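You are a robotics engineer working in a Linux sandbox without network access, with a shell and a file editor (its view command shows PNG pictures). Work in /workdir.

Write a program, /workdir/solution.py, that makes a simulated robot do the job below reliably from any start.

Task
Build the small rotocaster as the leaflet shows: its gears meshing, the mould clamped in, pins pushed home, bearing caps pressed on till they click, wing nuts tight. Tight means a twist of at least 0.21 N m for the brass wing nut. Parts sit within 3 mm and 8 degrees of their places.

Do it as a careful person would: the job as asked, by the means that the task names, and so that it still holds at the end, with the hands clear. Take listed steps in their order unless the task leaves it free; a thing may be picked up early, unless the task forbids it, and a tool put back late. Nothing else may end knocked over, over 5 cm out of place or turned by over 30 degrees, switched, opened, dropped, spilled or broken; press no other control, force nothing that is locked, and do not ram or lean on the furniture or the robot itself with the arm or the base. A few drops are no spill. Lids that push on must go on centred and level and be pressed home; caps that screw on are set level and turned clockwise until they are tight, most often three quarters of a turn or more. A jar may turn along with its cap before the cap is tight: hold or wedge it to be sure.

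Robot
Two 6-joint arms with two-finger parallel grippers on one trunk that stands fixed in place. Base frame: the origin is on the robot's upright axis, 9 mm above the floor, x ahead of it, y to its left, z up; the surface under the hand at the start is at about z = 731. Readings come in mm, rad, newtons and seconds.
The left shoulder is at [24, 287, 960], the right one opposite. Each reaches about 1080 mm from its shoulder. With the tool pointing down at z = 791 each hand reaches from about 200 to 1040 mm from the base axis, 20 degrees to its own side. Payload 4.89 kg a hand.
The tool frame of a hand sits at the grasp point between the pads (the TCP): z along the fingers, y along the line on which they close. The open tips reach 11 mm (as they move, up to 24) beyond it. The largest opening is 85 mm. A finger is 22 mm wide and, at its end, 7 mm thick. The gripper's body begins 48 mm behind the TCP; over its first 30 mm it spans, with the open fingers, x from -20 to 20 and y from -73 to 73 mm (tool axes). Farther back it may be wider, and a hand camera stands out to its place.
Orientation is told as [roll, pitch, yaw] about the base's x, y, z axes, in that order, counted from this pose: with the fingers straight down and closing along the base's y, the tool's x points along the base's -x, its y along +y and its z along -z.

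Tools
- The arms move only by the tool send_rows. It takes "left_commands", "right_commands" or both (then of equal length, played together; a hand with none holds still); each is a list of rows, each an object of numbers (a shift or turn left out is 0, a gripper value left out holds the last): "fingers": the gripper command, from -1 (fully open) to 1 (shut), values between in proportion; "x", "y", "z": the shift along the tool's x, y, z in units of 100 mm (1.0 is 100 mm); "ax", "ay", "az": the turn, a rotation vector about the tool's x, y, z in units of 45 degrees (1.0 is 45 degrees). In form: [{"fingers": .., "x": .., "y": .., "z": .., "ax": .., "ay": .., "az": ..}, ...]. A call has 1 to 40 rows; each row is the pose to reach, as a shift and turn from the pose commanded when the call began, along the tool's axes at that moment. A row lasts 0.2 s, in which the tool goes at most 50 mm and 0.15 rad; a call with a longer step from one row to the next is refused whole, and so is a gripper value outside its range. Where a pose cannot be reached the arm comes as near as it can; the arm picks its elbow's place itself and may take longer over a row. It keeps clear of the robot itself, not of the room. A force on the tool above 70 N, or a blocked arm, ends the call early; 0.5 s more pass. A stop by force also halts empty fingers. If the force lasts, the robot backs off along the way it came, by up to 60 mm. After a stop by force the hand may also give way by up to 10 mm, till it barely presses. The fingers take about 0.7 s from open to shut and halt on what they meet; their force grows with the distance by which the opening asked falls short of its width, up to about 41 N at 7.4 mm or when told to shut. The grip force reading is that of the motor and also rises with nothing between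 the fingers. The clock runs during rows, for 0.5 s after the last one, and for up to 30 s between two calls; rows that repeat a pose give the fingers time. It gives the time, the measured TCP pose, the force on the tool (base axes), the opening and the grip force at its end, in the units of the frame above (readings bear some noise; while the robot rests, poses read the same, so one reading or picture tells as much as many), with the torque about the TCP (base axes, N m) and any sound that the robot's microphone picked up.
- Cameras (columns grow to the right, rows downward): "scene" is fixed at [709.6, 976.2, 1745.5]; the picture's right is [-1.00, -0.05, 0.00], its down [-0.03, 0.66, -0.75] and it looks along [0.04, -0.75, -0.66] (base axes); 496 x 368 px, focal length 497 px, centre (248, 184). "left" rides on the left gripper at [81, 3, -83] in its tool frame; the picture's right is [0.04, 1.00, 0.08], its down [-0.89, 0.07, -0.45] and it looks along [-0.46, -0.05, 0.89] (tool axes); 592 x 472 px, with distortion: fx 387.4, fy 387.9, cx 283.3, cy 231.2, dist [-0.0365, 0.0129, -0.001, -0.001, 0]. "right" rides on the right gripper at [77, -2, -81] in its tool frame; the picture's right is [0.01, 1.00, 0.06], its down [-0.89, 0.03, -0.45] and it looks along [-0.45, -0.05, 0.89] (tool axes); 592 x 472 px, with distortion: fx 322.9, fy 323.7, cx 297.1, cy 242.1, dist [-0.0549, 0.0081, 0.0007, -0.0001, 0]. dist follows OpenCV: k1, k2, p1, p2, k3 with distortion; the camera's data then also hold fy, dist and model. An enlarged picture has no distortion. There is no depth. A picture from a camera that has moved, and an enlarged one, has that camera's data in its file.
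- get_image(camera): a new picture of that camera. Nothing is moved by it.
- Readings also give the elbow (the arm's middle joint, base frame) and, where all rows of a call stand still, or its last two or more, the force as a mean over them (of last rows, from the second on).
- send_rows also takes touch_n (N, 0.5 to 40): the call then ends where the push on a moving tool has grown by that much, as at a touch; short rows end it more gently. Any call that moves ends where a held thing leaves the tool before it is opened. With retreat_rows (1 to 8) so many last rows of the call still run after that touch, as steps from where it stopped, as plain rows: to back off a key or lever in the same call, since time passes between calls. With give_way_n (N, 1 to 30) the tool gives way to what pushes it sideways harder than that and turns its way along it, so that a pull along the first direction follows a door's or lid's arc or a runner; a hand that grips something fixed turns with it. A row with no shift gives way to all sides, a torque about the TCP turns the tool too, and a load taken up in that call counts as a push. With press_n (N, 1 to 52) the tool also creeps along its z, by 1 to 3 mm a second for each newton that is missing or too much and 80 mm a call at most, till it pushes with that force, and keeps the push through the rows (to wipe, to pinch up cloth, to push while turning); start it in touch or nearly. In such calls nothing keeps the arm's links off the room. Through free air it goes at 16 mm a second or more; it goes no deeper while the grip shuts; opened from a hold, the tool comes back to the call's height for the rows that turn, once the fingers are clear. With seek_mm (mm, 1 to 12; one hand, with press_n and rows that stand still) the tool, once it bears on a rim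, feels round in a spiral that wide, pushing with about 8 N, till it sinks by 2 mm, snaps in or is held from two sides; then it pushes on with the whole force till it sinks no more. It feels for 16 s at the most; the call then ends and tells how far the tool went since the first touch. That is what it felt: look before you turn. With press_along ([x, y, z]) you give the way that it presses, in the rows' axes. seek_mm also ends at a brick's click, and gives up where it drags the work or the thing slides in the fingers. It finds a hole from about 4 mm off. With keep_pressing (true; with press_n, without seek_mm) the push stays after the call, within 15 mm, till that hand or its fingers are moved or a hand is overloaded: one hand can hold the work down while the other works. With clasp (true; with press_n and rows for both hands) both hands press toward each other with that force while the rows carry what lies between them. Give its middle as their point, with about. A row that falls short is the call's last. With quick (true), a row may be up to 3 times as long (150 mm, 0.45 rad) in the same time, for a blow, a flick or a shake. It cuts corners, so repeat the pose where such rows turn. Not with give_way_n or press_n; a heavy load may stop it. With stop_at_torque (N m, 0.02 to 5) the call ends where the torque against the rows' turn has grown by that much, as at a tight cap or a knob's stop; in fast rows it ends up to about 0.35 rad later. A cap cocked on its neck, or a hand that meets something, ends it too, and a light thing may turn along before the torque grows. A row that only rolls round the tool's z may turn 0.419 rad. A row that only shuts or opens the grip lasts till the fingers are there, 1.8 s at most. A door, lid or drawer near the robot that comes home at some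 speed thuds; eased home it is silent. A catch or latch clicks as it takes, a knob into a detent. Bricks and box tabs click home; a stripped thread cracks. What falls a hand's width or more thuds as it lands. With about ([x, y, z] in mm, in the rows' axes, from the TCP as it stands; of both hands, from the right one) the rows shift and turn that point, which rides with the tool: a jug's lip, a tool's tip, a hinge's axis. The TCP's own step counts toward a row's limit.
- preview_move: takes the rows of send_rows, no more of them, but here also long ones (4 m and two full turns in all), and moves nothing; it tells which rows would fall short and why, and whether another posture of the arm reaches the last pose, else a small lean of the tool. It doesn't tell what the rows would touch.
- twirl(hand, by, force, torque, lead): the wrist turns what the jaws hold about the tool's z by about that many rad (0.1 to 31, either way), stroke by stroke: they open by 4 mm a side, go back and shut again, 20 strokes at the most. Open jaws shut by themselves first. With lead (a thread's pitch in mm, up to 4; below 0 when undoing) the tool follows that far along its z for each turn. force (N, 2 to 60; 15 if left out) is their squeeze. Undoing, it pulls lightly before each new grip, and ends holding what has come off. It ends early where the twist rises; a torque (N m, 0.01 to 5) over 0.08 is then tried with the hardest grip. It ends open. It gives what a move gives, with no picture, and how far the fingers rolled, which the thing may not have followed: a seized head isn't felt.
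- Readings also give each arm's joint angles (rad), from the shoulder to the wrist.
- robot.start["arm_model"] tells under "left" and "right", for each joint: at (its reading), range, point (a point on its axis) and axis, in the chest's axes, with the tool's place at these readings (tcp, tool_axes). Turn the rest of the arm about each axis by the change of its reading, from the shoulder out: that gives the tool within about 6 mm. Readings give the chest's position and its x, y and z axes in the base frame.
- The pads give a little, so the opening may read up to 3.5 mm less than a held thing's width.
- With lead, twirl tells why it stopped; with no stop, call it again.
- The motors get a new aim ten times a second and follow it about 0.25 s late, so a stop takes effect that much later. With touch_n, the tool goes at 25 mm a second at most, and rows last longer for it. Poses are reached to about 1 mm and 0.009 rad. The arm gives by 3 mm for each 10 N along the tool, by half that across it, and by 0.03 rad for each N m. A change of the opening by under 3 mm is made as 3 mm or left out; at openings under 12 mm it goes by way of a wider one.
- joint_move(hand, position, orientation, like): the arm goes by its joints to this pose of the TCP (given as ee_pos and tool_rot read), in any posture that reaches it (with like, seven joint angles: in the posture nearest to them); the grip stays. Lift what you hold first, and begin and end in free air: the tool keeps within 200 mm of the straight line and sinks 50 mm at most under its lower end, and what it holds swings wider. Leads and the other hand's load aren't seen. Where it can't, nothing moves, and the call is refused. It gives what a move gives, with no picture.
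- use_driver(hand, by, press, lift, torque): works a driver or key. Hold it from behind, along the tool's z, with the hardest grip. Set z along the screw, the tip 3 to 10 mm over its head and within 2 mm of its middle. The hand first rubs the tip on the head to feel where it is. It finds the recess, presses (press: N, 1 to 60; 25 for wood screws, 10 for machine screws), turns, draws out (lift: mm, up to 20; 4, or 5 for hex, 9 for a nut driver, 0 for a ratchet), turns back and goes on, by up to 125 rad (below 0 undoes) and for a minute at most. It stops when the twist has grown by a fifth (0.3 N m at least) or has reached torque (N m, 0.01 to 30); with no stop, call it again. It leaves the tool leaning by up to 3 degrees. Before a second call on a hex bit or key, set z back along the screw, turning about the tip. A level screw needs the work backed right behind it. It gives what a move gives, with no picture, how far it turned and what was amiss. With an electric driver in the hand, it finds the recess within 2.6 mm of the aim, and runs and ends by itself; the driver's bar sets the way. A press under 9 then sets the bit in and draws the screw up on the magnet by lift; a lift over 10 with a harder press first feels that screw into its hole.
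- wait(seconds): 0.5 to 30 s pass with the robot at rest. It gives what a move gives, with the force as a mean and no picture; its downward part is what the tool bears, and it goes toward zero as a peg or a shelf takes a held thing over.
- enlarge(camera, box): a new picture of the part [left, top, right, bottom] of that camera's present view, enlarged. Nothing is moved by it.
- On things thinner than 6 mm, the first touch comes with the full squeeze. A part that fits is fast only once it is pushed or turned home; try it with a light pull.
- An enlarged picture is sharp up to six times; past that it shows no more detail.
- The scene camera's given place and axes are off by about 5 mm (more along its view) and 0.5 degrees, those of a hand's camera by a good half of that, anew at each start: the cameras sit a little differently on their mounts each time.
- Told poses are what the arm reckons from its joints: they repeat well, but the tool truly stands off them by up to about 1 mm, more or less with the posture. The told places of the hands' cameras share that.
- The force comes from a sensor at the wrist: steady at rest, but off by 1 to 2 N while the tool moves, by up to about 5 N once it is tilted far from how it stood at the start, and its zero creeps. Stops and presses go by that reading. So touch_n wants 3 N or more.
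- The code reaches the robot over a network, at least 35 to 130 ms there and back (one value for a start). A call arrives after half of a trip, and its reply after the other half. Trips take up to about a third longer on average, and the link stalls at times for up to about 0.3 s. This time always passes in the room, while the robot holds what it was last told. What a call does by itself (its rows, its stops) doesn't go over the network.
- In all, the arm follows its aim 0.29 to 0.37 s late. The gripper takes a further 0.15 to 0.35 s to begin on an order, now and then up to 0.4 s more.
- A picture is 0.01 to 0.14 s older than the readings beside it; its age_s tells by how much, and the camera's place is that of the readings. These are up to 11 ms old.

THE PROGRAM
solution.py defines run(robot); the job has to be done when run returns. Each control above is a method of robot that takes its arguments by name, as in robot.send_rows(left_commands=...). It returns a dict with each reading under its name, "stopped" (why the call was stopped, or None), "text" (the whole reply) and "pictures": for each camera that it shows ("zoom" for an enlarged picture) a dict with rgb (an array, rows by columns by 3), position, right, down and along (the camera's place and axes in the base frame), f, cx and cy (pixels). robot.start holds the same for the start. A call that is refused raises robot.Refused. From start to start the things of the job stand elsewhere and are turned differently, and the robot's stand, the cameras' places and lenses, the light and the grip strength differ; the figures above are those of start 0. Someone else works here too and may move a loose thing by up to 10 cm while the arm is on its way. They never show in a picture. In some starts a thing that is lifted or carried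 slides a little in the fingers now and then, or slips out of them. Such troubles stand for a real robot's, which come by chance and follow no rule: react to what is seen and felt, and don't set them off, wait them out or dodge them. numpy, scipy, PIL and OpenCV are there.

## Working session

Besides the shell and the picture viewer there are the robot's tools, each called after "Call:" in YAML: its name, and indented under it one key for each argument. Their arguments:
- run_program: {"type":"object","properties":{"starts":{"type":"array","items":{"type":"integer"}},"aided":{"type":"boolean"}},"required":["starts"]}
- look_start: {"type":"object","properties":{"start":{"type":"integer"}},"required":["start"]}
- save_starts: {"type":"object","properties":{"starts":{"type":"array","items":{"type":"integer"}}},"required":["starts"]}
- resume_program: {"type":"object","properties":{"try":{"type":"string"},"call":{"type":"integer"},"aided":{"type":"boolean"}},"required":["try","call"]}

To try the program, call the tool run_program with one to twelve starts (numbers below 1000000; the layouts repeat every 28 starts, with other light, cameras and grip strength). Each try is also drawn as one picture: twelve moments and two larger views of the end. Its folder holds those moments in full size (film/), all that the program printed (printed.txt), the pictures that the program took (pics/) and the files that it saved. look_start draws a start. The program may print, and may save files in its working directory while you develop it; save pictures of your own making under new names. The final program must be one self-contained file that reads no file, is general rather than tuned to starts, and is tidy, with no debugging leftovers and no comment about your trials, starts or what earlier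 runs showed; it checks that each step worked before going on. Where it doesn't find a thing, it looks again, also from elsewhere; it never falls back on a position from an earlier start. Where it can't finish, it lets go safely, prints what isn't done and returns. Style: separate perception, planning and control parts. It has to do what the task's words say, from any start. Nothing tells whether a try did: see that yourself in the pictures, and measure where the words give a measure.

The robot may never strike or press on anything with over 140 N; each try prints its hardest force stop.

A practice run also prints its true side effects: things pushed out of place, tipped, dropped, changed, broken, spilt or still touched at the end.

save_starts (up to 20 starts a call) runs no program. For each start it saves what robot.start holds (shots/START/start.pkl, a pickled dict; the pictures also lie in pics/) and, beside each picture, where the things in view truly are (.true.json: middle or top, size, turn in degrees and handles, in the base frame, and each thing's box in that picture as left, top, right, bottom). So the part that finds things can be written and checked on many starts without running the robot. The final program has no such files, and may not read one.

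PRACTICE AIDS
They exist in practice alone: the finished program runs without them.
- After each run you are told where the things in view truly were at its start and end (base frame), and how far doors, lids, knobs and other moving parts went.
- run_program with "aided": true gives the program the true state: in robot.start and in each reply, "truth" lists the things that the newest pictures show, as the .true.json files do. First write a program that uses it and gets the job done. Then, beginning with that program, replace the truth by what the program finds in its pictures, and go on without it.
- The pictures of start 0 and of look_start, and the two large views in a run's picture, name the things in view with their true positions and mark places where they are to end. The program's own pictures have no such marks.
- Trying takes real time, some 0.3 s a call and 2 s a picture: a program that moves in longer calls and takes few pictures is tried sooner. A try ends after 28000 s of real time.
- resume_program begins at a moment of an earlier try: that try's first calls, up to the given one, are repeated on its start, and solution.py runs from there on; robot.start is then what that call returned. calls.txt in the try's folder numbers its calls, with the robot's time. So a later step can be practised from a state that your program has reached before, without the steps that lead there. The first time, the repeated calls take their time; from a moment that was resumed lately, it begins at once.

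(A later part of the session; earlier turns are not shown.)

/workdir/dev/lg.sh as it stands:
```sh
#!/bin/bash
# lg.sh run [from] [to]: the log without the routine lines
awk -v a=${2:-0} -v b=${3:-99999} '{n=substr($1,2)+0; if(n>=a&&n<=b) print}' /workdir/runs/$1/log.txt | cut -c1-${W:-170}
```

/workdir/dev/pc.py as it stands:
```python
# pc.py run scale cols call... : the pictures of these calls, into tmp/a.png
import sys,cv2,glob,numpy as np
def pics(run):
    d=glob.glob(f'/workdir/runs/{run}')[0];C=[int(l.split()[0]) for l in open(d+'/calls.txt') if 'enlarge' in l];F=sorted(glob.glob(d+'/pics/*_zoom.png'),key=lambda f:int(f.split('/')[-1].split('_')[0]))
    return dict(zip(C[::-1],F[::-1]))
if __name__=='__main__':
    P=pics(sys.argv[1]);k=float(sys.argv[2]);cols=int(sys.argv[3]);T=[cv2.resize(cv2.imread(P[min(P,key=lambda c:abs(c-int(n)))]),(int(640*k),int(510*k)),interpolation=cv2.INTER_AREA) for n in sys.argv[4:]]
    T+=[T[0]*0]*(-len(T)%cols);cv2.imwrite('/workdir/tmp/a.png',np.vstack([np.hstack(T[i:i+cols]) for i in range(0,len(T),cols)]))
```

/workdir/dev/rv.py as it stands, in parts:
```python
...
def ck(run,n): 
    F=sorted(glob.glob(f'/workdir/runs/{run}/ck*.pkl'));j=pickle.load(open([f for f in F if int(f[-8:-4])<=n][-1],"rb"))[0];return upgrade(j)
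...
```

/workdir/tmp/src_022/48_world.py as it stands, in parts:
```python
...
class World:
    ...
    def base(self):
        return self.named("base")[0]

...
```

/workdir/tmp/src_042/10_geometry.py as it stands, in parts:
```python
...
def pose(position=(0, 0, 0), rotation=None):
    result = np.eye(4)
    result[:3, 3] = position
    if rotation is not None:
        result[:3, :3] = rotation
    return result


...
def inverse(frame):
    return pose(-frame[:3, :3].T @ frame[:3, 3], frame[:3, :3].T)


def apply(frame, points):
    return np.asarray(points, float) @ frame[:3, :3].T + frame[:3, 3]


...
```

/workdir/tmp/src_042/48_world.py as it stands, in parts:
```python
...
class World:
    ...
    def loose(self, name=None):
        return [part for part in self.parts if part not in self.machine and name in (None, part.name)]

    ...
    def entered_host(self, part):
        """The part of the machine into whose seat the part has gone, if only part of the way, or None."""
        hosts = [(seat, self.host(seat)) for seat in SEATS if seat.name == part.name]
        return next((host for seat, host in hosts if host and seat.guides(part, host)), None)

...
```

```bash
cd /workdir && cat src/55_grasps.py
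```

```text
# ======================================================================================================================
# Planning: grasps, and places to set parts down
# ======================================================================================================================

APPROACH, LIFT = 55.0, 30.0
TIP_ROOM = 1.3
BRACING_WIDTH = 32


@dataclass
class Grasps:
    """Ways to hold a part: the tool's poses in its frame, the widths held and how poor each is.

    With a skew, the hand comes turned about the upright. The closing fingers turn a narrow part into line, and hold a
    wide one between their edges.
    """
    frames: np.ndarray
    widths: np.ndarray
    costs: np.ndarray
    points: np.ndarray
    skews: np.ndarray

    def __getitem__(self, index):
        return Grasps(self.frames[index], self.widths[index], self.costs[index], self.points[index], self.skews[index])

    @property
    def skewed_widths(self):
        return self.widths / np.cos(self.skews) + 22 * np.abs(np.tan(self.skews))

    def tools(self, frame, skewed=False):
        tools = frame @ self.frames
        if skewed:
            pivots, spins = apply(frame, self.points), turns(self.skews[..., None] * Z)
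            tools[..., :3, 3] -= pivots
            tools[..., :3, :] = spins @ tools[..., :3, :]
            tools[..., :3, 3] += pivots
        return tools

    def lowest(self, frame):
        """The height of the gripper's lowest point for each grasp on a part at the frame."""
        tools = self.tools(frame)
        heights = tools[:, 2, 3].copy()
        for width in np.unique(self.widths):
            corners = gripper_boxes(round(width)).corners.reshape(-1, 3)
            heights[self.widths == width] += (tools[self.widths == width, 2, :3] @ corners.T).min(1)
        return heights


@lru_cache(maxsize=None)
def all_grasps(name, scale, skews, offsets):
    pinches = {}
    for pinch, same in itertools.product(KIT[name].pinches, Part(name, scale, np.eye(4)).same_poses(np.eye(4))):
        point, axis = apply(same, np.multiply(pinch.point, scale)), same[:3, :3] @ pinch.axis
        pinches[tuple(np.r_[point, np.abs(axis)].round(1))] = replace(pinch, point=point, axis=axis)
    rows = []
    for pinch, side, angle in itertools.product(pinches.values(), SIDES, range(0, 360, 10)):
        closing = side * pinch.axis
        pointing = turn(angle * DEG * closing) @ frame_along(closing)[:, 0]
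        axes = np.stack([cross(closing, pointing), closing, pointing], 1)
        depths, width = [depth for depth in (11, 8, 6, 4, 2, 0, -2.5) if depth >= pinch.depth], pinch.width * scale
        for depth, skew, offset in itertools.product(depths, skews, offsets):
            rows.append((pose(pinch.point + axes @ (offset, 0, depth - tip_reach(width)), axes), width,
                         pinch.cost + (11 - depth + abs(offset)) / 6 + (9 + width / 6) * abs(skew),
                         pinch.point, skew))
    return Grasps(*map(np.array, zip(*rows)))


def grasps_of(part, skews=(0.0,), offsets=(0,)):
    return all_grasps(part.name, round(part.scale, 4), skews, offsets)


@dataclass
class Station:
    """A grasp at work in one place: the part's pose, the tool's, the opening for coming and going, and its cost."""
    frame: np.ndarray
    tool: np.ndarray
    opening: float
    cost: float


@dataclass
class Transfer:
    """How an arm takes a part and where it puts it: into a seat, or else aside. It may be pressed on, not gripped."""
    arm: object
    part: Part
    grasp: Grasps
    pick: Station
    put: Station
    seat: Seat = None
    is_pressed: bool = False

    @property
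    def cost(self):
        return self.grasp.costs + self.pick.cost + self.put.cost


@dataclass
class Place:
    """A pose at which an arm is to take or leave a part, which leaves or comes by the lead.

    The hand needs so much room there, may lean and roll so far, and hold widths in a range. A lasting place must
    still be within reach once the whole machine stands. A part that is drawn there passes other poses first.
    """
    world: World
    arm: object
    part: Part
    frame: np.ndarray
    lead: np.ndarray
    is_pick: bool = False
    is_lasting: bool = False
    room: float = 2.5
    lean: float = 1.61
    roll: float = np.pi
    widths: tuple = (0, WIDEST)
    passes: tuple = ()

    @cached_property
    def obstacles(self):
        to_come = [working_room(self.world.base.at(self.world.site), with_hands=False)] * self.is_lasting
        return Boxes.join([self.world.obstacles([self.part], with_table=False), *to_come])

    def costs(self, grasps):
        """What each grasp costs here, by the arm's reach and the table alone."""
        model, tools = self.arm.model, grasps.tools(self.frame, self.is_pick)
        led = tools.copy()
        led[:, :3, 3] += self.lead
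        tips = inverse(self.world.table.edge) @ backed_off(tools, -tip_reach(10))
        off_table = self.world.works_at_edge & (tips[:, 0, 3] < -10) & (tips[:, 0, 2] > 0.9)
        sound = ((off_table | (grasps.lowest(self.frame) > self.world.floor + TIP_ROOM)) & (model.slack(led) > 0)
                 & (model.slack(backed_off(tools, APPROACH)) > 0) & (-tools[:, 2, 2] > np.cos(self.lean) - 1e-3)
                 & (model.roll(tools) < self.roll) & (grasps.widths == np.clip(grasps.widths, *self.widths)))
        return np.where(sound, strain(model, tools) + self.arm.dislike(tools), np.inf)

    def station(self, grasp, cost):
        """The grasp at work here, or None where there is no room for it."""
        tool, own = grasp.tools(self.frame, self.is_pick), self.part.at(self.frame).boxes
        if gripper_boxes(round(grasp.widths + 3)).moved(grasp.frames).gap(self.part.shape.boxes, 2) < 0.5:
            return None
        if gripper_boxes(round(grasp.widths)).moved(tool).gap(self.obstacles, 2) < 0.3:
            return None
        is_skewed = self.is_pick and grasp.skews != 0
        if is_skewed and self.part.at(tool @ inverse(grasp.frames)).boxes.gap(self.obstacles, 6) < 5:
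            return None
        if any(self.arm.body(frame @ grasp.frames, grasp.widths).gap(self.obstacles, 12) < 10 for frame in self.passes):
            return None
        for spare in (18, 11, 6, 4):
            opening = spare + (grasp.skewed_widths if is_skewed else grasp.widths)
            if opening > WIDEST or gripper_boxes(round(opening)).moved(tool).gap(own, 3) < 1.5:
                continue
            if all(self.arm.body(at, opening).gap(self.obstacles, 5) > self.room for at in (
                    tool, backed_off(tool, APPROACH / 2), backed_off(tool, APPROACH), shifted(tool, self.lead))):
                return Station(self.frame, tool, opening, cost)
        return None

    def best(self, grasps, most):
        """The cheapest grasps that have room here, one for each way of pointing, with their stations."""
        costs, chosen = self.costs(grasps), {}
        for k in np.argsort(costs + grasps.costs)[:min(np.isfinite(costs).sum(), 1500)]:
            key = tuple(np.r_[grasps.frames[k, :3, 1:3].ravel(), grasps.skews[k]].round(2))
            if len(chosen) < most and key not in chosen and (station := self.station(grasps[k], costs[k])):
                chosen[key] = k, station
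        return grasps[[k for k, _ in chosen.values()]], [station for _, station in chosen.values()]


def pick_place(world, arm, part, is_lasting=False):
    return Place(world, arm, part, part.pose, LIFT * Z, is_pick=True, is_lasting=is_lasting)


def standing_grasps(part, skews=(0.0,)):
    """The grasps with which the part can stand upright on the table."""
    grasps = grasps_of(part, skews)
    return grasps[grasps.lowest(laid_down(part, np.eye(3), np.zeros(3)).pose) > TIP_ROOM]


def stays_in_reach(world, arms, part):
    """Whether the part can still be taken once the whole machine stands."""
    return any(pick_place(world, arm, part, is_lasting=True).best(grasps_of(part), 1)[1] for arm in arms)


def seat_places(world, arm, part, seat):
    host = world.host(seat)
    if seat.backing and seat.direction(host)[1] * arm.model.side > 0:
        return []
    lead = -seat.direction(host) * (seat.depth + 20)
    limits = {"lean": 0.05, "roll": -1.8, "widths": (10, 20)} if seat.name == "wing nut" else {"lean": 1.0}
    return [Place(world, arm, part, frame, lead, room=1.2, **limits) for frame in seat.poses(part, host)]


def cheapest_transfer(pairs, grasps, seat=None, limit=7.5, tries=1000):
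    """The cheapest transfer among pairs of places to pick from and to put at, or None."""
    part = pairs[0][0].part
    costs = np.array([(pick.costs(grasps), put.costs(grasps)) for pick, put in pairs])
    totals = costs.sum(1) + grasps.costs
    for index in np.argsort(totals, axis=None)[:min((totals < limit).sum(), tries)]:
        pair, k = np.unravel_index(index, totals.shape)
        pick = pairs[pair][0].station(grasps[k], costs[pair, 0, k])
        put = pick and pairs[pair][1].station(grasps[k], costs[pair, 1, k])
        if put:
            return Transfer(pairs[pair][0].arm, part, grasps[k], pick, put, seat)
    return None


def transfer_to_seat(world, arms, part, seat):
    pairs = [(pick_place(world, arm, part), put) for arm in arms for put in seat_places(world, arm, part, seat)]
    return cheapest_transfer(pairs, grasps_of(part), seat)


def poses_on_the_way(start, goal):
    shares = np.linspace(0, 1, int(norm(difference(goal, start) * np.repeat([1, 100], 3)) / 25) + 1)
    return [between(start, goal, share) for share in shares[1:]]


def level_transfer(world, arms, part, frame, grasps=None, room=2.5):
    """A transfer in which the part isn't lifted. It is held where it has furthest to go, as the rest may lag behind."""
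    pairs = [(Place(world, arm, part, part.pose, Z, room=room),
              Place(world, arm, part, frame, Z, room=room, passes=poses_on_the_way(part.pose, frame))) for arm in arms]
    grasps = grasps or grasps_of(part)
    ways = norm(apply(frame, grasps.points) - apply(part.pose, grasps.points))
    return cheapest_transfer(pairs, replace(grasps, costs=grasps.costs + (ways.max() - ways) / 40))


def pressed_transfer(world, arms, part, frame, width):
    """A transfer in which the finger tips, so far apart, press on a part, best near its middle, and draw it along."""
    middle, rows = np.r_[part.centre[:2], part.boxes.reach(Z) + 3], []
    edges = part.pose[:3, :3].T * (1, 1, 0) * (part.shape.high - part.shape.low)[:, None]
    edges = np.delete(edges, np.abs(part.pose[2, :3]).argmax(), 0)
    for shares, pitch, yaw in itertools.product(itertools.product((0, 0.3, -0.3), repeat=2),
                                                (0, 0.4, -0.4, 0.8, -0.8), range(0, 360, 20)):
        tool = tool_down(middle + shares @ edges, 0, pitch, yaw * DEG)
        tool = tool @ pose((11 * np.sign(tool[2, 0].round(3)), 0, -tip_reach(width)))
        rows.append((inverse(part.pose) @ tool, width, 5 * norm(np.array(shares)), part.shape.centre, 0.0))
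    transfer = level_transfer(world, arms, part, frame, Grasps(*map(np.array, zip(*rows))))
    return transfer and replace(transfer, pick=replace(transfer.pick, opening=width), is_pressed=True)


def raking_transfer(world, arms, part):
    """A transfer that draws a low part out from where the fingers can't get round it, or None."""
    obstacles, goals = world.obstacles([part], with_table=False), []
    for distance, angle in itertools.product((40, 80), range(0, 360, 20)):
        frames = [shifted(part.pose, step * turn(angle * DEG * Z)[0]) for step in np.linspace(0, distance, 9)]
        gaps = [part.at(frame).boxes.gap(obstacles, 30) for frame in frames]
        if min(gaps) > min(gaps[0], 0) - 1.5 and world.table.room_at(part.at(frames[-1]).corners) > 20:
            goals.append((frames[-1][0, 3] / 20 - gaps[-1], frames[-1]))
    goals = sorted(goals, key=lambda goal: goal[0])[:10] if part.boxes.reach(Z) < world.floor + 60 else []
    return next(filter(None, (pressed_transfer(world, arms, part, frame, 2) for _, frame in goals)), None)


def has_room(world, arm, tool):
    """Whether the arm can take a pose without touching anything but its load."""
    return arm.model.slack(tool) > 0 and arm.body(tool).gap(world.obstacles([arm.held]), 2) > -0.5


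def way_from_under(world, arm):
    """The shortest shift along the table after which the held part can be lifted without catching on anything."""
    obstacles = world.obstacles([arm.held], with_table=False)
    load = Boxes.join([arm.held.boxes, gripper_boxes(round(arm.width)).moved(arm.tool)])
    enough = min(load.gap(obstacles, 1), -1) - 1

    def room(way):
        steps = np.r_[np.linspace(0, way, 8), np.linspace(way, way + LIFT * Z, 8)]
        return min(enough, *(load.moved(pose(step)).gap(obstacles, 1) for step in steps))

    ways = [0 * X] + [distance * turn(angle * DEG * Z)[0] for distance in (15, 35, 60) for angle in range(0, 360, 20)]
    return ways[0] if room(ways[0]) == enough else max(ways, key=room)


def touching_station(world, arm, points, outward, attitudes, busy):
    """The best station at which the arm's finger tips come from a side to one of some points, or None.

    The arm keeps out of the room in which the other one is busy.
    """
    obstacles, stations = Boxes.join([world.obstacles([arm.other.held]), *busy]), []
    for point, attitude in itertools.product(points, attitudes):
        corners = gripper_boxes(BRACING_WIDTH).corners.reshape(-1, 3) @ attitude.T
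        tool = pose(point - corners[corners @ outward < (corners @ outward).min() + 0.1].mean(0), attitude)
        if all(arm.model.slack(at) > 0 and arm.body(at, BRACING_WIDTH).gap(obstacles, 5) > 2.5
               for at in (shifted(tool, back * outward) for back in (4.5, 15, LIFT))):
            stations.append(Station(world.base.pose, tool, BRACING_WIDTH, strain(arm.model, tool)))
    return min(stations, key=lambda station: station.cost, default=None)


def bracing(world, transfer):
    """The station at which the other arm's finger tips stand right behind the seat's backing, or None."""
    arm, way, attitudes = transfer.arm, transfer.seat.direction(world.host(transfer.seat)), []
    for lean, skew, side in itertools.product(range(20, 61, 10), (0, 10, -10, 20, -20), SIDES):
        across = turn(skew * DEG * way) @ unit(cross(Z, way))
        pointing = turn(lean * DEG * across) @ cross(across, way)
        attitudes.append(np.stack([side * cross(across, pointing), side * across, pointing], 1))
    backing = apply(world.base.pose, np.multiply(transfer.seat.backing, world.scale))
    return touching_station(world, arm.other, [backing], way, attitudes, [arm.body(transfer.put.tool)])


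def holding_down(world, transfer):
    """The station at which the other arm's finger tips bear on a corner of the base while a nut is turned, or None."""
    arm = transfer.arm
    bodies = [arm.body(transfer.pick.tool @ pose(rotation=turn(angle * DEG * Z))) for angle in range(0, 360, 20)]
    corners = apply(world.base.pose, world.scale * np.array([(-140 * arm.model.side, 78 * s, 20) for s in SIDES]))
    attitudes = [tool_down(0 * X, 0, pitch * DEG, yaw * DEG)[:3, :3]
                 for pitch in (20, 35, 50, -20, -35, -50) for yaw in range(0, 360, 20)]
    return touching_station(world, arm.other, corners, Z, attitudes, [body.grown(25) for body in bodies])


def free_spots(world, part, toward, attitude=np.eye(3), is_lasting=True):
    """Yields lists of poses at which the part can stand apart from all else, those near a point first.

    Tight spots come last. One that needn't last may lie in the room for the work, for a small part on the base.
    """
    others = Boxes.join([world.obstacles([part], with_table=False), *world.lane])
    kept_free = Boxes.join([swept_room(world.base, world.site), working_room(world.base.at(world.site))])
    places = np.array([(x, y, world.floor) for x in range(560, 1070, 25) for y in range(-900, 901, 25)])
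    crowded = world.table.covered(world.besides(part), 30)
    places = places[~crowded[tuple(world.table.grid.index(places).T)] & (world.table.room_at(places[:, None]) > 40)]
    places = [(place, others) for place in sorted(places, key=lambda place: norm(place[:2] - toward[:2]))]
    if not is_lasting and part.shape.radius < 40:
        places.insert(0, (apply(world.base.pose, 20 * world.scale * Z), world.obstacles([part, world.base], False)))
    margins = np.array([25 if attitude[2, 2] > 0.95 else 80, 28 if part.shape.radius < 110 else 15])
    for (rim, apart), (position, others) in itertools.product((margins, margins / 2), places):
        spots = [laid_down(part, turn(yaw * DEG * Z) @ attitude, position) for yaw in range(0, 360, 30)]
        spots = [spot.pose for spot in spots if world.table.room_at(spot.corners) > rim
                 and (not is_lasting or spot.boxes.gap(kept_free) > 12) and spot.boxes.gap(others) > apart]
        if spots:
            yield spots


def resting_attitude(part, grip, width):
    """The attitude nearest to upright in which a part can be let down on the table with a grip."""
    for tilt, same in itertools.product(np.linspace(0, np.pi, 37), part.same_poses(np.eye(4))):
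        closing, pointing = (same @ grip)[:3, 1:3].T
        attitude = turn(tilt * unit(cross(pointing, -Z) + 1e-3 * closing)) @ same[:3, :3]
        tool = laid_down(part, attitude, np.zeros(3)).pose @ grip
        if tool[2, 2] < -0.4 and gripper_boxes(round(width)).moved(tool).reach(-Z) < 7:
            break
    return attitude


def disorder(part, attitude):
    """How far from upright a part is in an attitude, and above all once it has fallen from there onto a face."""
    ups = np.array([frame[2, :3] for frame in part.same_poses(pose(rotation=attitude))])
    up = ups[ups[:, 2].argmax()]
    fallen = unit((unit(up / (part.shape.high - part.shape.low))) ** 5)
    return np.arccos(np.clip([up[2], fallen[2]], -1, 1)) @ (0.3, 0.7)


def resting_station(world, arm, part, grip, width):
    """A station at which the arm can let the part down as nearly upright as the grip allows, or None."""
    obstacles, opening = world.obstacles([part], with_table=False), min(WIDEST, width + 12)
    attitude, toward = resting_attitude(part, grip, width), np.r_[720, part.centre[1]]
    for spots in itertools.islice(free_spots(world, part, toward, attitude), 150):
        frame = min(spots, key=lambda spot: strain(arm.model, spot @ grip))
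        tool = frame @ grip
        tool = shifted(tool, max(0, world.floor + TIP_ROOM + arm.body(tool, opening).reach(-Z),
                                 world.floor + TIP_ROOM + arm.body(tool, width).reach(-Z)) * Z)
        if all(arm.model.slack(at) > 10 and arm.body(at, opening).gap(obstacles, 6) > 5
               for at in (tool, shifted(tool, LIFT * Z), backed_off(tool, APPROACH))):
            return Station(frame, tool, opening, 0)
    return None


def transfer_over(world, arms, part):
    """A transfer that turns a fallen part as far toward upright as one grip can, and leaves the rest to its weight."""
    options = []
    for arm in arms:
        grasps, stations = pick_place(world, arm, part).best(grasps_of(part, offsets=(0, 8, -8)), 40)
        for k, station in enumerate(stations):
            tilt = disorder(part, resting_attitude(part, grasps.frames[k], grasps.widths[k]))
            options.append((station.cost + grasps.costs[k] + 8 * tilt, arm, grasps[k], station))
    for _, arm, grasp, station in sorted(options, key=lambda option: option[0])[:5]:
        if put := resting_station(world, arm, part, grasp.frames, grasp.widths):
            return Transfer(arm, part, grasp, station, put)
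    return None


def transfer_aside(world, arms, part, seat=None):
    """A transfer to a free spot on the table: one from which the part can go to the seat, or else a handy one."""
    def choices(places, grasps, most):
        return [entry for place in places if (entry := (place.arm, *place.best(grasps, most)))[2]]

    def cheapest(entries, spot):
        options = []
        for arm, grasps, stations in entries:
            place = Place(world, arm, part, spot, LIFT * Z, is_lasting=not seat, room=4)
            options += [(cost + grasps.costs[k] + stations[k].cost, place, grasps[k], stations[k], cost)
                        for k, cost in enumerate(place.costs(grasps)) if cost < np.inf]
        for _, place, grasp, station, cost in sorted(options, key=lambda option: option[0])[:6]:
            if there := place.station(grasp, cost):
                return Transfer(place.arm, part, grasp, station, there)
        return None

    part.pose = max(part.same_poses(part.pose), key=lambda frame: frame[2, 2].round(1))
    plain, starts = standing_grasps(part), [pick_place(world, arm, part) for arm in arms]
    picks = choices(starts, plain, 60) or choices(starts, standing_grasps(part, (-0.25, 0.25, -0.5, 0.5)), 60)
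    sequels = seat and choices([place for arm in arms for place in seat_places(world, arm, part, seat)], plain, 20)
    if not picks or seat and not sequels:
        return None
    best, least = None, np.inf
    toward = np.r_[700, 0] if seat else np.r_[min(part.centre[0], 750), part.centre[1]]
    for count, spots in enumerate(free_spots(world, part, toward, is_lasting=not seat)):
        for spot in spots:
            first = cheapest(picks, spot)
            second = first and first.cost < least and (cheapest(sequels, spot) if seat else first.put)
            if second and first.cost + second.cost + count / 20 < least:
                best, least = first, first.cost + second.cost + count / 20
        if least < 4 + count / 3:
            break
    return best


def working_room(base, with_hands=True):
    """The room that the machine takes up, with that of the hands at work on its ends."""
    solids = [box(356, 206, (0, 250)), box(356, 256, (90, 250))]
    if with_hands:
        solids += [box(440, 90, (26, 70)), box(520, 60, (26, 70)), box(540, 110, (70, 110)), box(590, 190, (110, 250))]
    boxes = Boxes.of(solids)
    return replace(boxes, centres=boxes.centres * base.scale, halves=boxes.halves * base.scale).moved(base.pose)


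def swept_room(base, site):
    return Boxes.join([working_room(base.at(between(base.pose, site, share)), False) for share in np.linspace(0, 1, 5)])
```

```bash
cd /workdir/dev && export OMP_NUM_THREADS=1 OPENBLAS_NUM_THREADS=1 && cat rv.py | head -70 && cat > t2.py <<'E'
from rv import *
j=ck('042_start159',814);w=j.world
print(w.floor,w.base.pose[:3,3],w.moved)
for p in w.loose(): print(p.name,p.pose[:3,3],p.pose[2,:3],apply(inverse(w.base.pose),p.centre),bool(w.entered_host(p)))
E
python3 t2.py; W=200 ./lg.sh 042_start159 0 700 | grep -E "wing nut|SETBACK|dropped" | head -60
```

```text
import lib
from sv import *
from pc import pics
def ck(run,n): 
    F=sorted(glob.glob(f'/workdir/runs/{run}/ck*.pkl'));j=pickle.load(open([f for f in F if int(f[-8:-4])<=n][-1],"rb"))[0];return upgrade(j)
def views_of(run,calls,job):
    V=[];P=pics(run)
    for n in calls:
        f=P[n];j=json.load(open(f[:-3]+'json'));j['rgb']=cv2.imread(f)[...,::-1].copy()
        arm=max(job.arms,key=lambda a:a.model.side*j['position'][1]) if 'camera' not in j else [a for a in job.arms if a.hand in str(j['camera'])][0];tool=camera_frame(j)@inverse(arm.mount)
        V.append(View(j,arm.camera,arm.body(tool,60)))
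    return V
def show(V,parts,k=.5): cv2.imwrite('/workdir/tmp/a.png',np.hstack([cv2.resize(overlay(v,parts),(int(640*k),int(510*k)),interpolation=cv2.INTER_AREA) for v in V]))
def survey_of(run):
    job=pickle.load(open(sorted(glob.glob(f'/workdir/runs/{run}/ck*.pkl'))[1],'rb'))[0];calls=sorted(pics(run))[:22];V=[];W=[]
    for a in job.arms: a.camera=Camera()
    for k,n in enumerate(calls):
        f=pics(run)[n];j=json.load(open(f[:-3]+'json'));j['rgb']=cv2.imread(f)[...,::-1].copy();V.append((j,job.arms[k%2]))
    for k in range(0,22,2):
        B=Boxes.join([a.body(camera_frame(j)@inverse(a.mount),85) for j,a in V[k:k+2]])
        W+=[View(j,a.camera,B) for j,a in V[k:k+2]]
    return job,W
def runs(*pre): return [os.path.basename(r) for p in pre for r in sorted(glob.glob(f'/workdir/runs/{p}*'))]
def plan_view(w,extra=(),k=.6):
    g=w.table.grid;im=cv2.cvtColor(cv2.resize(np.uint8(80*(w.table.room>0)+40*(w.table.room>25)),None,fx=g.cell*k,fy=g.cell*k,interpolation=0),cv2.COLOR_GRAY2BGR)
    def draw(B,c):
        for C in B.corners: cv2.polylines(im,[cv2.convexHull(np.int32(((C[:,:2]-g.low)*k)[:,::-1].copy()))],True,c,1)
    for p in w.parts: draw(p.boxes,(0,255,255))
    for B in extra: draw(B,(255,0,255))
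    return im[::-1,::-1]
class _R: pass
def job_of(run):
    """the job after the survey of a run of the final file (needs save_starts)"""
    f=f'/workdir/tmp/job_{run}.pkl'
    if os.path.exists(f): return pickle.load(open(f,'rb'))
    r=_R();r.start=pickle.load(open(f'/workdir/shots/{run.split("start")[1]}/start.pkl','rb'));job=Job(r);job.rig.robot=None;P=pics(run);V=[];W=[]
    for k,n in enumerate(sorted(P)[:22]):
        j=json.load(open(P[n][:-3]+'json'));j['rgb']=cv2.imread(P[n])[...,::-1].copy();V.append((j,job.arms[k%2]))
    for k in range(0,22,2):
        B=Boxes.join([a.body(camera_frame(j)@inverse(a.mount),85) for j,a in V[k:k+2]]);W+=[View(j,a.camera,B) for j,a in V[k:k+2]]
    job.world=World([a.camera for a in job.arms],W);pickle.dump(job,open(f,'wb'));return job
747.3306813135779 [740.63 101.36 747.38] ['inner frame', 'clamp bar', 'pin', 'long cap', 'short cap', 'wing nut', 'crank', 'pin', 'mould']
wing nut [634.18   4.72 747.13] [-0.   -0.02  1.  ] [-104.85   98.44    7.27] False
crank [985.27 604.96 758.43] [ 0. -0.  1.] [ 497.73 -169.85   11.16] False
[35] review wing nut 0.5 0.52 2.35
[49] review wing nut 0.44 0.54 2.74
[64] review wing nut 0.58 0.6 2.1
[108] confirm wing nut 0.56
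[111] grip wing nut right -0.22 2.09 1.83 10.14
[115] SETBACK INJECTED drop of the wing nut
[115] dropped wing nut [691.98   3.67  38.16]
[125] spot wing nut 0.6 1.52 [692.81   3.05 754.66]
[131] stray wing nut 0.36 1.57 [692.28   3.37   7.15] [-0.01  0.01  1.  ] True
[140] == built 0 t 264 real 572 wing nut
[148] spot wing nut 0.59 1.38 [634.04   4.89 754.87]
[154] stray wing nut 0.68 1.22 [634.07   4.78   7.32] [0.   0.02 1.  ] True
[163] SETBACK INJECTED drop of the crank
[163] dropped crank [960.13 600.48  41.76]
[172] review wing nut 0.54 1.52 0.57
[219] review wing nut 0.34 0.52 1.54
[226] review wing nut 0.53 1.5 0.61
[275] review wing nut 0.6 0.76 0.71
[282] review wing nut 0.54 1.53 0.55
[335] review wing nut 0.63 1.53 0.45
[394] review wing nut 0.48 0.59 2.03
[445] review wing nut 0.49 0.6 7.23
[459] review wing nut 0.48 0.51 3.23
[557] review wing nut 0.61 0.7 1.65
[567] SETBACK INJECTED drop of the inner frame
[567] dropped inner frame [ 684.54 -275.57  136.03]
[570] review wing nut 0.67 0.66 5.72
[576] review wing nut 0.49 0.51 2.43
[669] review wing nut 0.82 0.53 1.82
[679] SETBACK INJECTED drop of the mould
[679] dropped mould [ 796.01 -141.6   197.8 ]
[682] review wing nut 0.6 0.66 8.58
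```

```bash
cd /workdir/dev && W=160 ./lg.sh 042_start159 100 285 | grep -v review; cat ../src/48_world.py | sed -n 1,400p
```

```text
[104] confirm short cap 0.81
[104] == built 0 t 189 real 511
[106] machine 0.67 8 [-0.24 -0.16  0.    0.   -0.   -0.  ]
[108] confirm wing nut 0.56
[111] grip wing nut right -0.22 2.09 1.83 10.14
[112] drawn [-0.32  0.26  0.99] False
[115] SETBACK INJECTED drop of the wing nut
[115] == built 0 t 210 real 525
[115] dropped wing nut [691.98   3.67  38.16]
[118] machine 0.93 106 [-0.15  0.69  0.    0.   -0.    0.01]
[125] machine 0.94 919 [ 0.53 -0.4   0.01  0.   -0.   -0.  ]
[125] spot wing nut 0.6 1.52 [692.81   3.05 754.66]
[131] stray wing nut 0.36 1.57 [692.28   3.37   7.15] [-0.01  0.01  1.  ] True
[133] machine 0.98 237 [-0.12 -0.    0.    0.   -0.    0.  ]
[136] grip base left -0.08 1.01 1.01 0.74
[140] machine 0.97 237 [ 1.    0.18  0.    0.   -0.    0.  ]
[140] == built 0 t 264 real 572 wing nut
[142] machine 0.98 396 [ 0.07  0.12  0.01 -0.   -0.    0.  ]
[148] machine 0.89 1522 [-0.1   0.11  0.04  0.   -0.   -0.  ]
[148] spot wing nut 0.59 1.38 [634.04   4.89 754.87]
[154] stray wing nut 0.68 1.22 [634.07   4.78   7.32] [0.   0.02 1.  ] True
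[156] confirm crank 0.62
[159] grip crank left -0.03 5.97 4.83 10.2
[160] drawn [-0.27  0.19  1.14] False
[163] SETBACK INJECTED drop of the crank
[163] == built 0 t 308 real 607
[163] dropped crank [960.13 600.48  41.76]
[166] machine 0.95 158 [ 0.6   0.43  0.   -0.   -0.   -0.  ]
[172] machine 0.0 0 [0. 0. 0. 0. 0. 0.]
[172] spot crank 0.67 1.79 [950.24 583.59 758.73]
[178] stray crank 0.67 1.83 [950.03 583.79  11.21] [ 0. -0.  1.] True
[180] confirm upright 0.82
[183] grip upright right -0.1 0.93 0.0 30.2
[184] drawn [-0.16 -0.5   1.12] False
[188] measure 94 u90 b93
[188] line up [ 1.81 -0.86 14.22] [-0.29  0.28 -0.24]
[192] measure 94 u91 b94
[192] line up [ 0.42 -0.65  0.1 ] [ 0.01 -0.19  0.27]
[196] measure 94 u89 b94
[196] line up [ 0.44 -0.23  0.06] [ 0.   -0.23  0.22]
[206] measure 94 u89 b92
[206] line up [ 0.45 -1.   -0.53] [-0.27  0.27 -0.24]
[212] in [-0.24  0.25  0.67]
[217] measure 90 u84 b90
[217] seated upright [-0.4   0.06  0.06] [ 0.11  0.01 -0.39]
[217] == built 1 t 393 real 689
[219] gone pin 0.18 0.9
[219] machine 0.83 690 [-0.35  0.32  0.01  0.   -0.    0.  ]
[226] machine 0.79 534 [ 0.55 -0.68  0.   -0.   -0.    0.  ]
[226] spot pin 0.41 2.43 [738.41 705.61 756.64]
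[232] stray pin 0.38 2.52 [737.81 705.95   9.22] [-0.01  0.01 -1.  ] True
[234] confirm upright 0.81
[237] grip upright right -0.1 1.81 0.0 30.37
[238] drawn [-0.61  0.02  1.39] False
[242] measure 89 u82 b92 u78
[242] line up [ 1.81 -2.43 12.39] [-0.6  -0.08  0.08]
[246] measure 92 u82 b94 u81
[246] line up [ 0.22 -0.42  0.25] [ 0.17 -0.19  0.13]
[253] measure 87 u83 b91 u73
[253] line up [ 0.42 -0.79 -0.52] [-0.08  0.27 -0.36]
[259] measure 89 u82 b92 u78
[259] line up [ 0.35 -0.59 -0.58] [ 0.14 -0.17  0.11]
[263] in [0.72 0.21 0.83]
[266] pushed [  0.2  -1.  -14.5] False
[273] measure 89 u85 b90
[273] seated upright [ 0.41 -0.31 -0.09] [ 0.04 -0.02 -0.41]
[273] == built 2 t 489 real 771 pin
[275] machine 0.83 1044 [-0.28  0.62  0.03 -0.   -0.   -0.  ]
[282] machine 0.0 0 [0. 0. 0. 0. 0. 0.]
[282] spot pin 0.42 2.31 [738.49 705.8  756.51]
# ======================================================================================================================
# Perception: what is known of the table and the parts on it
# ======================================================================================================================

WORK_AREA = (np.array([430.0, -1000]), np.array([1350.0, 1000]))


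class World:
    """The table and the parts.

    The machine is the base and the parts that have been built into their seats. The site is where it is to stand.
    Lost parts are kept as they were last known. The lane is room that is being cleared.
    """

    def __init__(self, cameras, views):
        heights = []
        for camera in cameras:
            learn_colours(camera, views)
            specks, colours = calibrate(camera, views)
            heights.extend(specks[likeness(colours, camera, "table") > 0.5, 2])
        self.table = TableMap(WORK_AREA, np.percentile(heights, 22), views, [])
        self.base = base = find_base(np.percentile(heights, 22), self.table, views)
        base.pose = max(base.same_poses(base.pose), key=lambda frame: frame[1, 0])
        self.floor, self.site, self.works_at_edge = base.pose[2, 3], base.pose, False
        self.parts, self.built, self.moved, self.lost, self.lane = [base], {}, [], [], []
        self.add_standing(views)
        guesses = [Guess([part], (5, 5, 3, 1e-5, 1e-5, 0.1)) for part in self.parts]
        fit(guesses, views, self.parts, (3, 2, 2, 1.5, 1.2, 1), scale_doubt=0.01,
            cameras={camera: (2, 2, 2, 0.004, 0.004, 0.004) for camera in cameras})
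        self.floor = np.median([-part.boxes.reach(-Z) for part in self.parts])
        self.add_standing(views)
        self.table = TableMap(WORK_AREA, self.floor, views, self.parts)

    @property
    def scale(self):
        return self.base.scale

    @property
    def machine(self):
        return [self.base, *self.built.values()]

    def loose(self, name=None):
        return [part for part in self.parts if part not in self.machine and name in (None, part.name)]

    def besides(self, *parts):
        return [part for part in self.parts if part not in parts]

    def missing(self):
        """The names of the parts whose places aren't known, once for each."""
        names = [part.name for part in self.parts]
        return [name for name, kind in KIT.items() for _ in range(kind.count - names.count(name))]

    def host(self, seat):
        """The part of the machine that bears the seat; of two alike, the one that was built on in the same turn."""
        hosts = [self.built.get(other) for other in SEATS if other.name == seat.host] or [self.base]
        return hosts[[other for other in SEATS if other.name == seat.name].index(seat) % len(hosts)]

    def entered_host(self, part):
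        """The part of the machine into whose seat the part has gone, if only part of the way, or None."""
        hosts = [(seat, self.host(seat)) for seat in SEATS if seat.name == part.name]
        return next((host for seat, host in hosts if host and seat.guides(part, host)), None)

    def obstacles(self, without=(), with_table=True):
        """Boxes round all things. The room before the table is kept out of too, till it is needed."""
        table = Boxes.of([box((0 if self.works_at_edge else -450, 900), 2400, (-100, 0))])
        table = table.moved(shifted(self.table.edge, -100 * Z * (not with_table)))
        return Boxes.join([table, *self.table.strangers, *(part.boxes for part in self.besides(*without))])

    def has_room_for(self, part):
        """Whether the part is over the table and doesn't reach into a known one."""
        points = apply(part.pose, part.shape.faces[0] - 1.5 * part.shape.faces[1])
        inside = [other.shape.contains(apply(inverse(other.pose), points)) for other in self.parts]
        return self.table.holds(part.centre) and np.any([*inside, points[:, 2] < self.floor - 2], 0).mean() < 0.08

    def forget(self, part):
        self.parts.remove(part)
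        self.built = {seat: other for seat, other in self.built.items() if other is not part}
        self.lost.insert(0, part)

    def add_standing(self, views):
        """Adds those of the missing parts that stand upright on the table."""
        for name in dict.fromkeys(self.missing()):
            blank, count = Part(name, self.scale, np.eye(4)), self.missing().count(name)
            for quality, part in find_standing(blank, count, self.floor, self.table, views, self.parts):
                if quality > LEAST_QUALITY and self.has_room_for(part) and name in self.missing():
                    self.parts.append(part)

    def spot(self, name, views, place):
        """What looks most like a missing part round a place, in any attitude, or None."""
        blank, area = Part(name, self.scale, np.eye(4)), (place[:2] - 260, place[:2] + 260)
        shape, clues = blank.shape, [Clues(view, self, self.parts) for view in views]
        frames = likely_poses(shape, random_poses(shape, clues, area, self.floor), clues, self.floor)
        frames = [*likely_poses(shape, varied(shape, frames, CUBE_TURNS), clues, self.floor), *frames]
        frames = [frame for frame in frames if self.table.holds(blank.at(frame).centre)] or frames
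        frames += [lost.pose for lost in self.lost if lost.name == name]
        quality, _, part = best_free_fit(blank, frames, views, self.parts, self.floor)
        trace("spot", name, quality, _, part.centre, views, [part])
        return part if quality > 0.8 * LEAST_QUALITY else None

    def add_stray(self, part, views):
        """Adds a spotted part if close views bear it out."""
        quality, _, part = best_free_fit(part, [part.pose], views, self.parts, self.floor)
        trace("stray", part.name, quality, _, part.centre - self.floor * Z, part.pose[2, :3], self.has_room_for(part), views, [part])
        if quality > 1.2 * LEAST_QUALITY and self.has_room_for(part):
            last = next((lost for lost in self.lost if lost.name == part.name), part.at(np.eye(4)))
            part.pose = last.nearest_pose(part.lookalike_poses(part.pose))
            self.parts.append(part)
            self.table.strangers = [boxes for boxes in self.table.strangers
                                    if norm(boxes.corners - part.centre).max() > part.shape.radius + 110
                                    or boxes.gap(part.boxes, 1) > 0]

    def straighten(self):
        """Takes out of the machine's measured poses what the play in its seats can't account for."""
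        offsets = {seat: seat.offset(self.built[seat], self.host(seat)).clip(np.negative(seat.play), seat.play)
                   for seat in SEATS if seat in self.built and self.host(seat)}
        yaw = np.arctan2(self.base.pose[1, 0], self.base.pose[0, 0])
        self.base.pose = pose(np.r_[self.base.pose[:2, 3], self.floor], turn(yaw * Z))
        for seat, off in offsets.items():
            self.built[seat].pose = seat.frame(self.host(seat)) @ small_pose(off)

    def load_of(self, host):
        """A part of the machine with all that is built onto it."""
        return [host] + [load for seat, part in self.built.items() if self.host(seat) is host
                         for load in self.load_of(part)]

    def fit_as_one(self, parts, frames, views, doubt, spans):
        """Fits parts that move as one from poses of the first, till one is good enough. Gives the best guess."""
        best, most = None, -np.inf
        for frame in frames:
            guess = Guess([part.at(frame @ inverse(parts[0].pose) @ part.pose) for part in parts], doubt, frame[:3, :3])
            fit([guess], views, self.besides(*parts) + guess.parts, spans, self.floor)
            score = guess.evidence - 0.5 * norm(guess.parts[0].corners - parts[0].corners).max()
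            best, most = (guess, score) if score > most else (best, most)
            if best.agreement > 0.72 or most == 0:
                break
        if best.agreement > 0.45:
            for part, seen in zip(parts, best.parts):
                part.pose = seen.pose
        return best

    def likely_bases(self, views):
        """Yields the base's pose, and then the poses round about that the views speak for."""
        yield self.base.pose
        places = [(inverse(self.base.pose) @ part.pose, solid) for part in self.machine for solid in part.shape.solids]
        whole = Shape([replace(solid, centre=apply(frame, solid.centre), axes=frame[:3, :3] @ solid.axes)
                       for frame, solid in places if not solid.is_rod], spacing=8)
        steps = DICE.normal(0, (100, 100, 0, 0, 0, 0.5), (5000, 6)) * DICE.random((5000, 1))
        frames = varied(whole, [self.base.pose], turns(steps[:, 3:]), steps[:, :3])
        clues = [Clues(view, self, self.loose()) for view in views]
        yield from likely_poses(whole, frames, clues, self.floor - 1, (1, 1, 0, 0, 0, 0.5))

    def follow_frames(self, views):
        """Finds how each frame, with all that is built onto it, has moved within its play."""
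        for seat, part in self.built.items():
            if part.name.endswith("frame"):
                steps = [share * step for step in np.diag(seat.play) for share in (-0.7, 0.7, -1.4, 1.4)]
                starts = [part.pose] + [part.pose @ small_pose(step) for step in steps]
                self.fit_as_one(self.load_of(part), starts, views, seat.play, (2, 1.5, 1))

    def locate_machine(self, views):
        """Fits the machine as a whole, with what is on its way in. Tells whether it was found, or is hardly in view."""
        entering = {part: (host, inverse(host.pose) @ part.pose)
                    for part in self.loose() if (host := self.entered_host(part))}
        self.straighten()
        trace("mark", self.base.pose)
        found = self.fit_as_one([*self.machine, *entering], self.likely_bases(views), views, LEVEL_DOUBT,
                                np.geomspace(8, 1.5, 6))
        trace("machine", found.agreement, found.sought, difference(self.base.pose, Counted.mark))
        self.follow_frames(views)
        for part, (host, place) in entering.items():
            part.pose = host.pose @ place
        return found.agreement > 0.45 or found.sought < 150

    def recheck(self, part, views):
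        """Forgets a part if the views show that it is gone. Gives its new pose if they show well that it has moved."""
        quality, shown, seen = fitted_freely(part, views, self.besides(part), self.floor)
        moved = norm(seen.corners - part.corners).mean()
        if shown > 0.5: trace("review", part.name, quality, shown, moved)
        if shown > 0.5 and quality < 0.6 * LEAST_QUALITY:
            trace("gone", part.name, quality, shown, views, [part])
            self.forget(part)
        return seen.pose if shown > 0.8 and quality > 1.5 * LEAST_QUALITY and moved > 3 else None

    def is_locked_in(self, part):
        """Whether the part is kept in its seat by one that was built on later."""
        later = self.machine[self.machine.index(part) + 1:] if part in self.machine else []
        return any(other.boxes.gap(part.boxes, 2) < 1.5 for other in later)

    def review(self, views):
        """Brings all that is known up to date with good views."""
        if not self.locate_machine(views):
            raise Setback("the machine isn't where it was")
        for part in self.loose() + self.machine[:0:-1]:
            if not self.is_locked_in(part) and (frame := self.recheck(part, views)) is not None:
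                part.pose = frame
                self.built = {seat: other for seat, other in self.built.items()
                              if other is not part or not self.host(seat) or seat.holds(part, self.host(seat), 1.5)}

    def confirm(self, part, view):
        """Fits a part that hasn't been tipped to a close view. A loose one that it doesn't show is forgotten."""
        if part in self.machine or self.entered_host(part):
            if not self.locate_machine([view]) and part is self.base:
                raise Setback("the base isn't where it was")
            return
        quality, seen = fitted_nearby(part, [view], self.besides(part))
        trace("confirm", part.name, quality, [view], [seen])
        if quality < LEAST_QUALITY:
            self.forget(part)
            raise Setback(f"the {part.name} isn't where it was")
        part.pose = seen.pose

    def measure(self, part, guesses, own, other):
        """Fits the machine and a part at it to both hands' views, and tells whether both were seen well.

        The arms differ a little on where things are, so the other hand's camera may shift for this once.
        """
        views, camera = [own, other], other.camera
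        self.straighten()
        before = {known: known.pose for known in self.parts}
        for is_retry in (False, True):
            other.camera = replace(camera)
            cameras = {other.camera: (1, 1, 1, 0.002, 0.002, 0.002)}
            if is_retry:
                self.locate_machine(views)
            machine = Guess(self.machine, (3, 3, 1, 0.003, 0.003, 0.02))
            fit([machine], views, self.parts, np.geomspace(3 if is_retry else 8, 1.5, 6), self.floor, cameras)
            if machine.agreement > 0.7:
                break
        self.follow_frames(views)
        part.pose = best_guess(guesses, views, self.besides(part), self.floor)
        guess = Guess([part], (1, 1, 1, 0.02, 0.02, 0.02))
        rest = [Guess([known], (0.5, 0.5, 0.5, 0.005, 0.005, 0.005)) for known in self.machine]
        fit([guess, *rest], views, self.parts, (1.5, 1.5, 1.2, 1, 0.8, 0.6), self.floor, cameras)
        trace("measure" + "!" * is_retry, round(100 * machine.agreement), *[f"{g.parts[0].name[0]}{g.agreement * 100:.0f}" for g in [guess, *rest] if g.sought > 20 or g is guess], views, [part, *self.machine])
        if guess.agreement > 0.45 and sum(known.evidence for known in rest) > 0:
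            return True
        for known, frame in before.items():
            known.pose = frame
        return False
```

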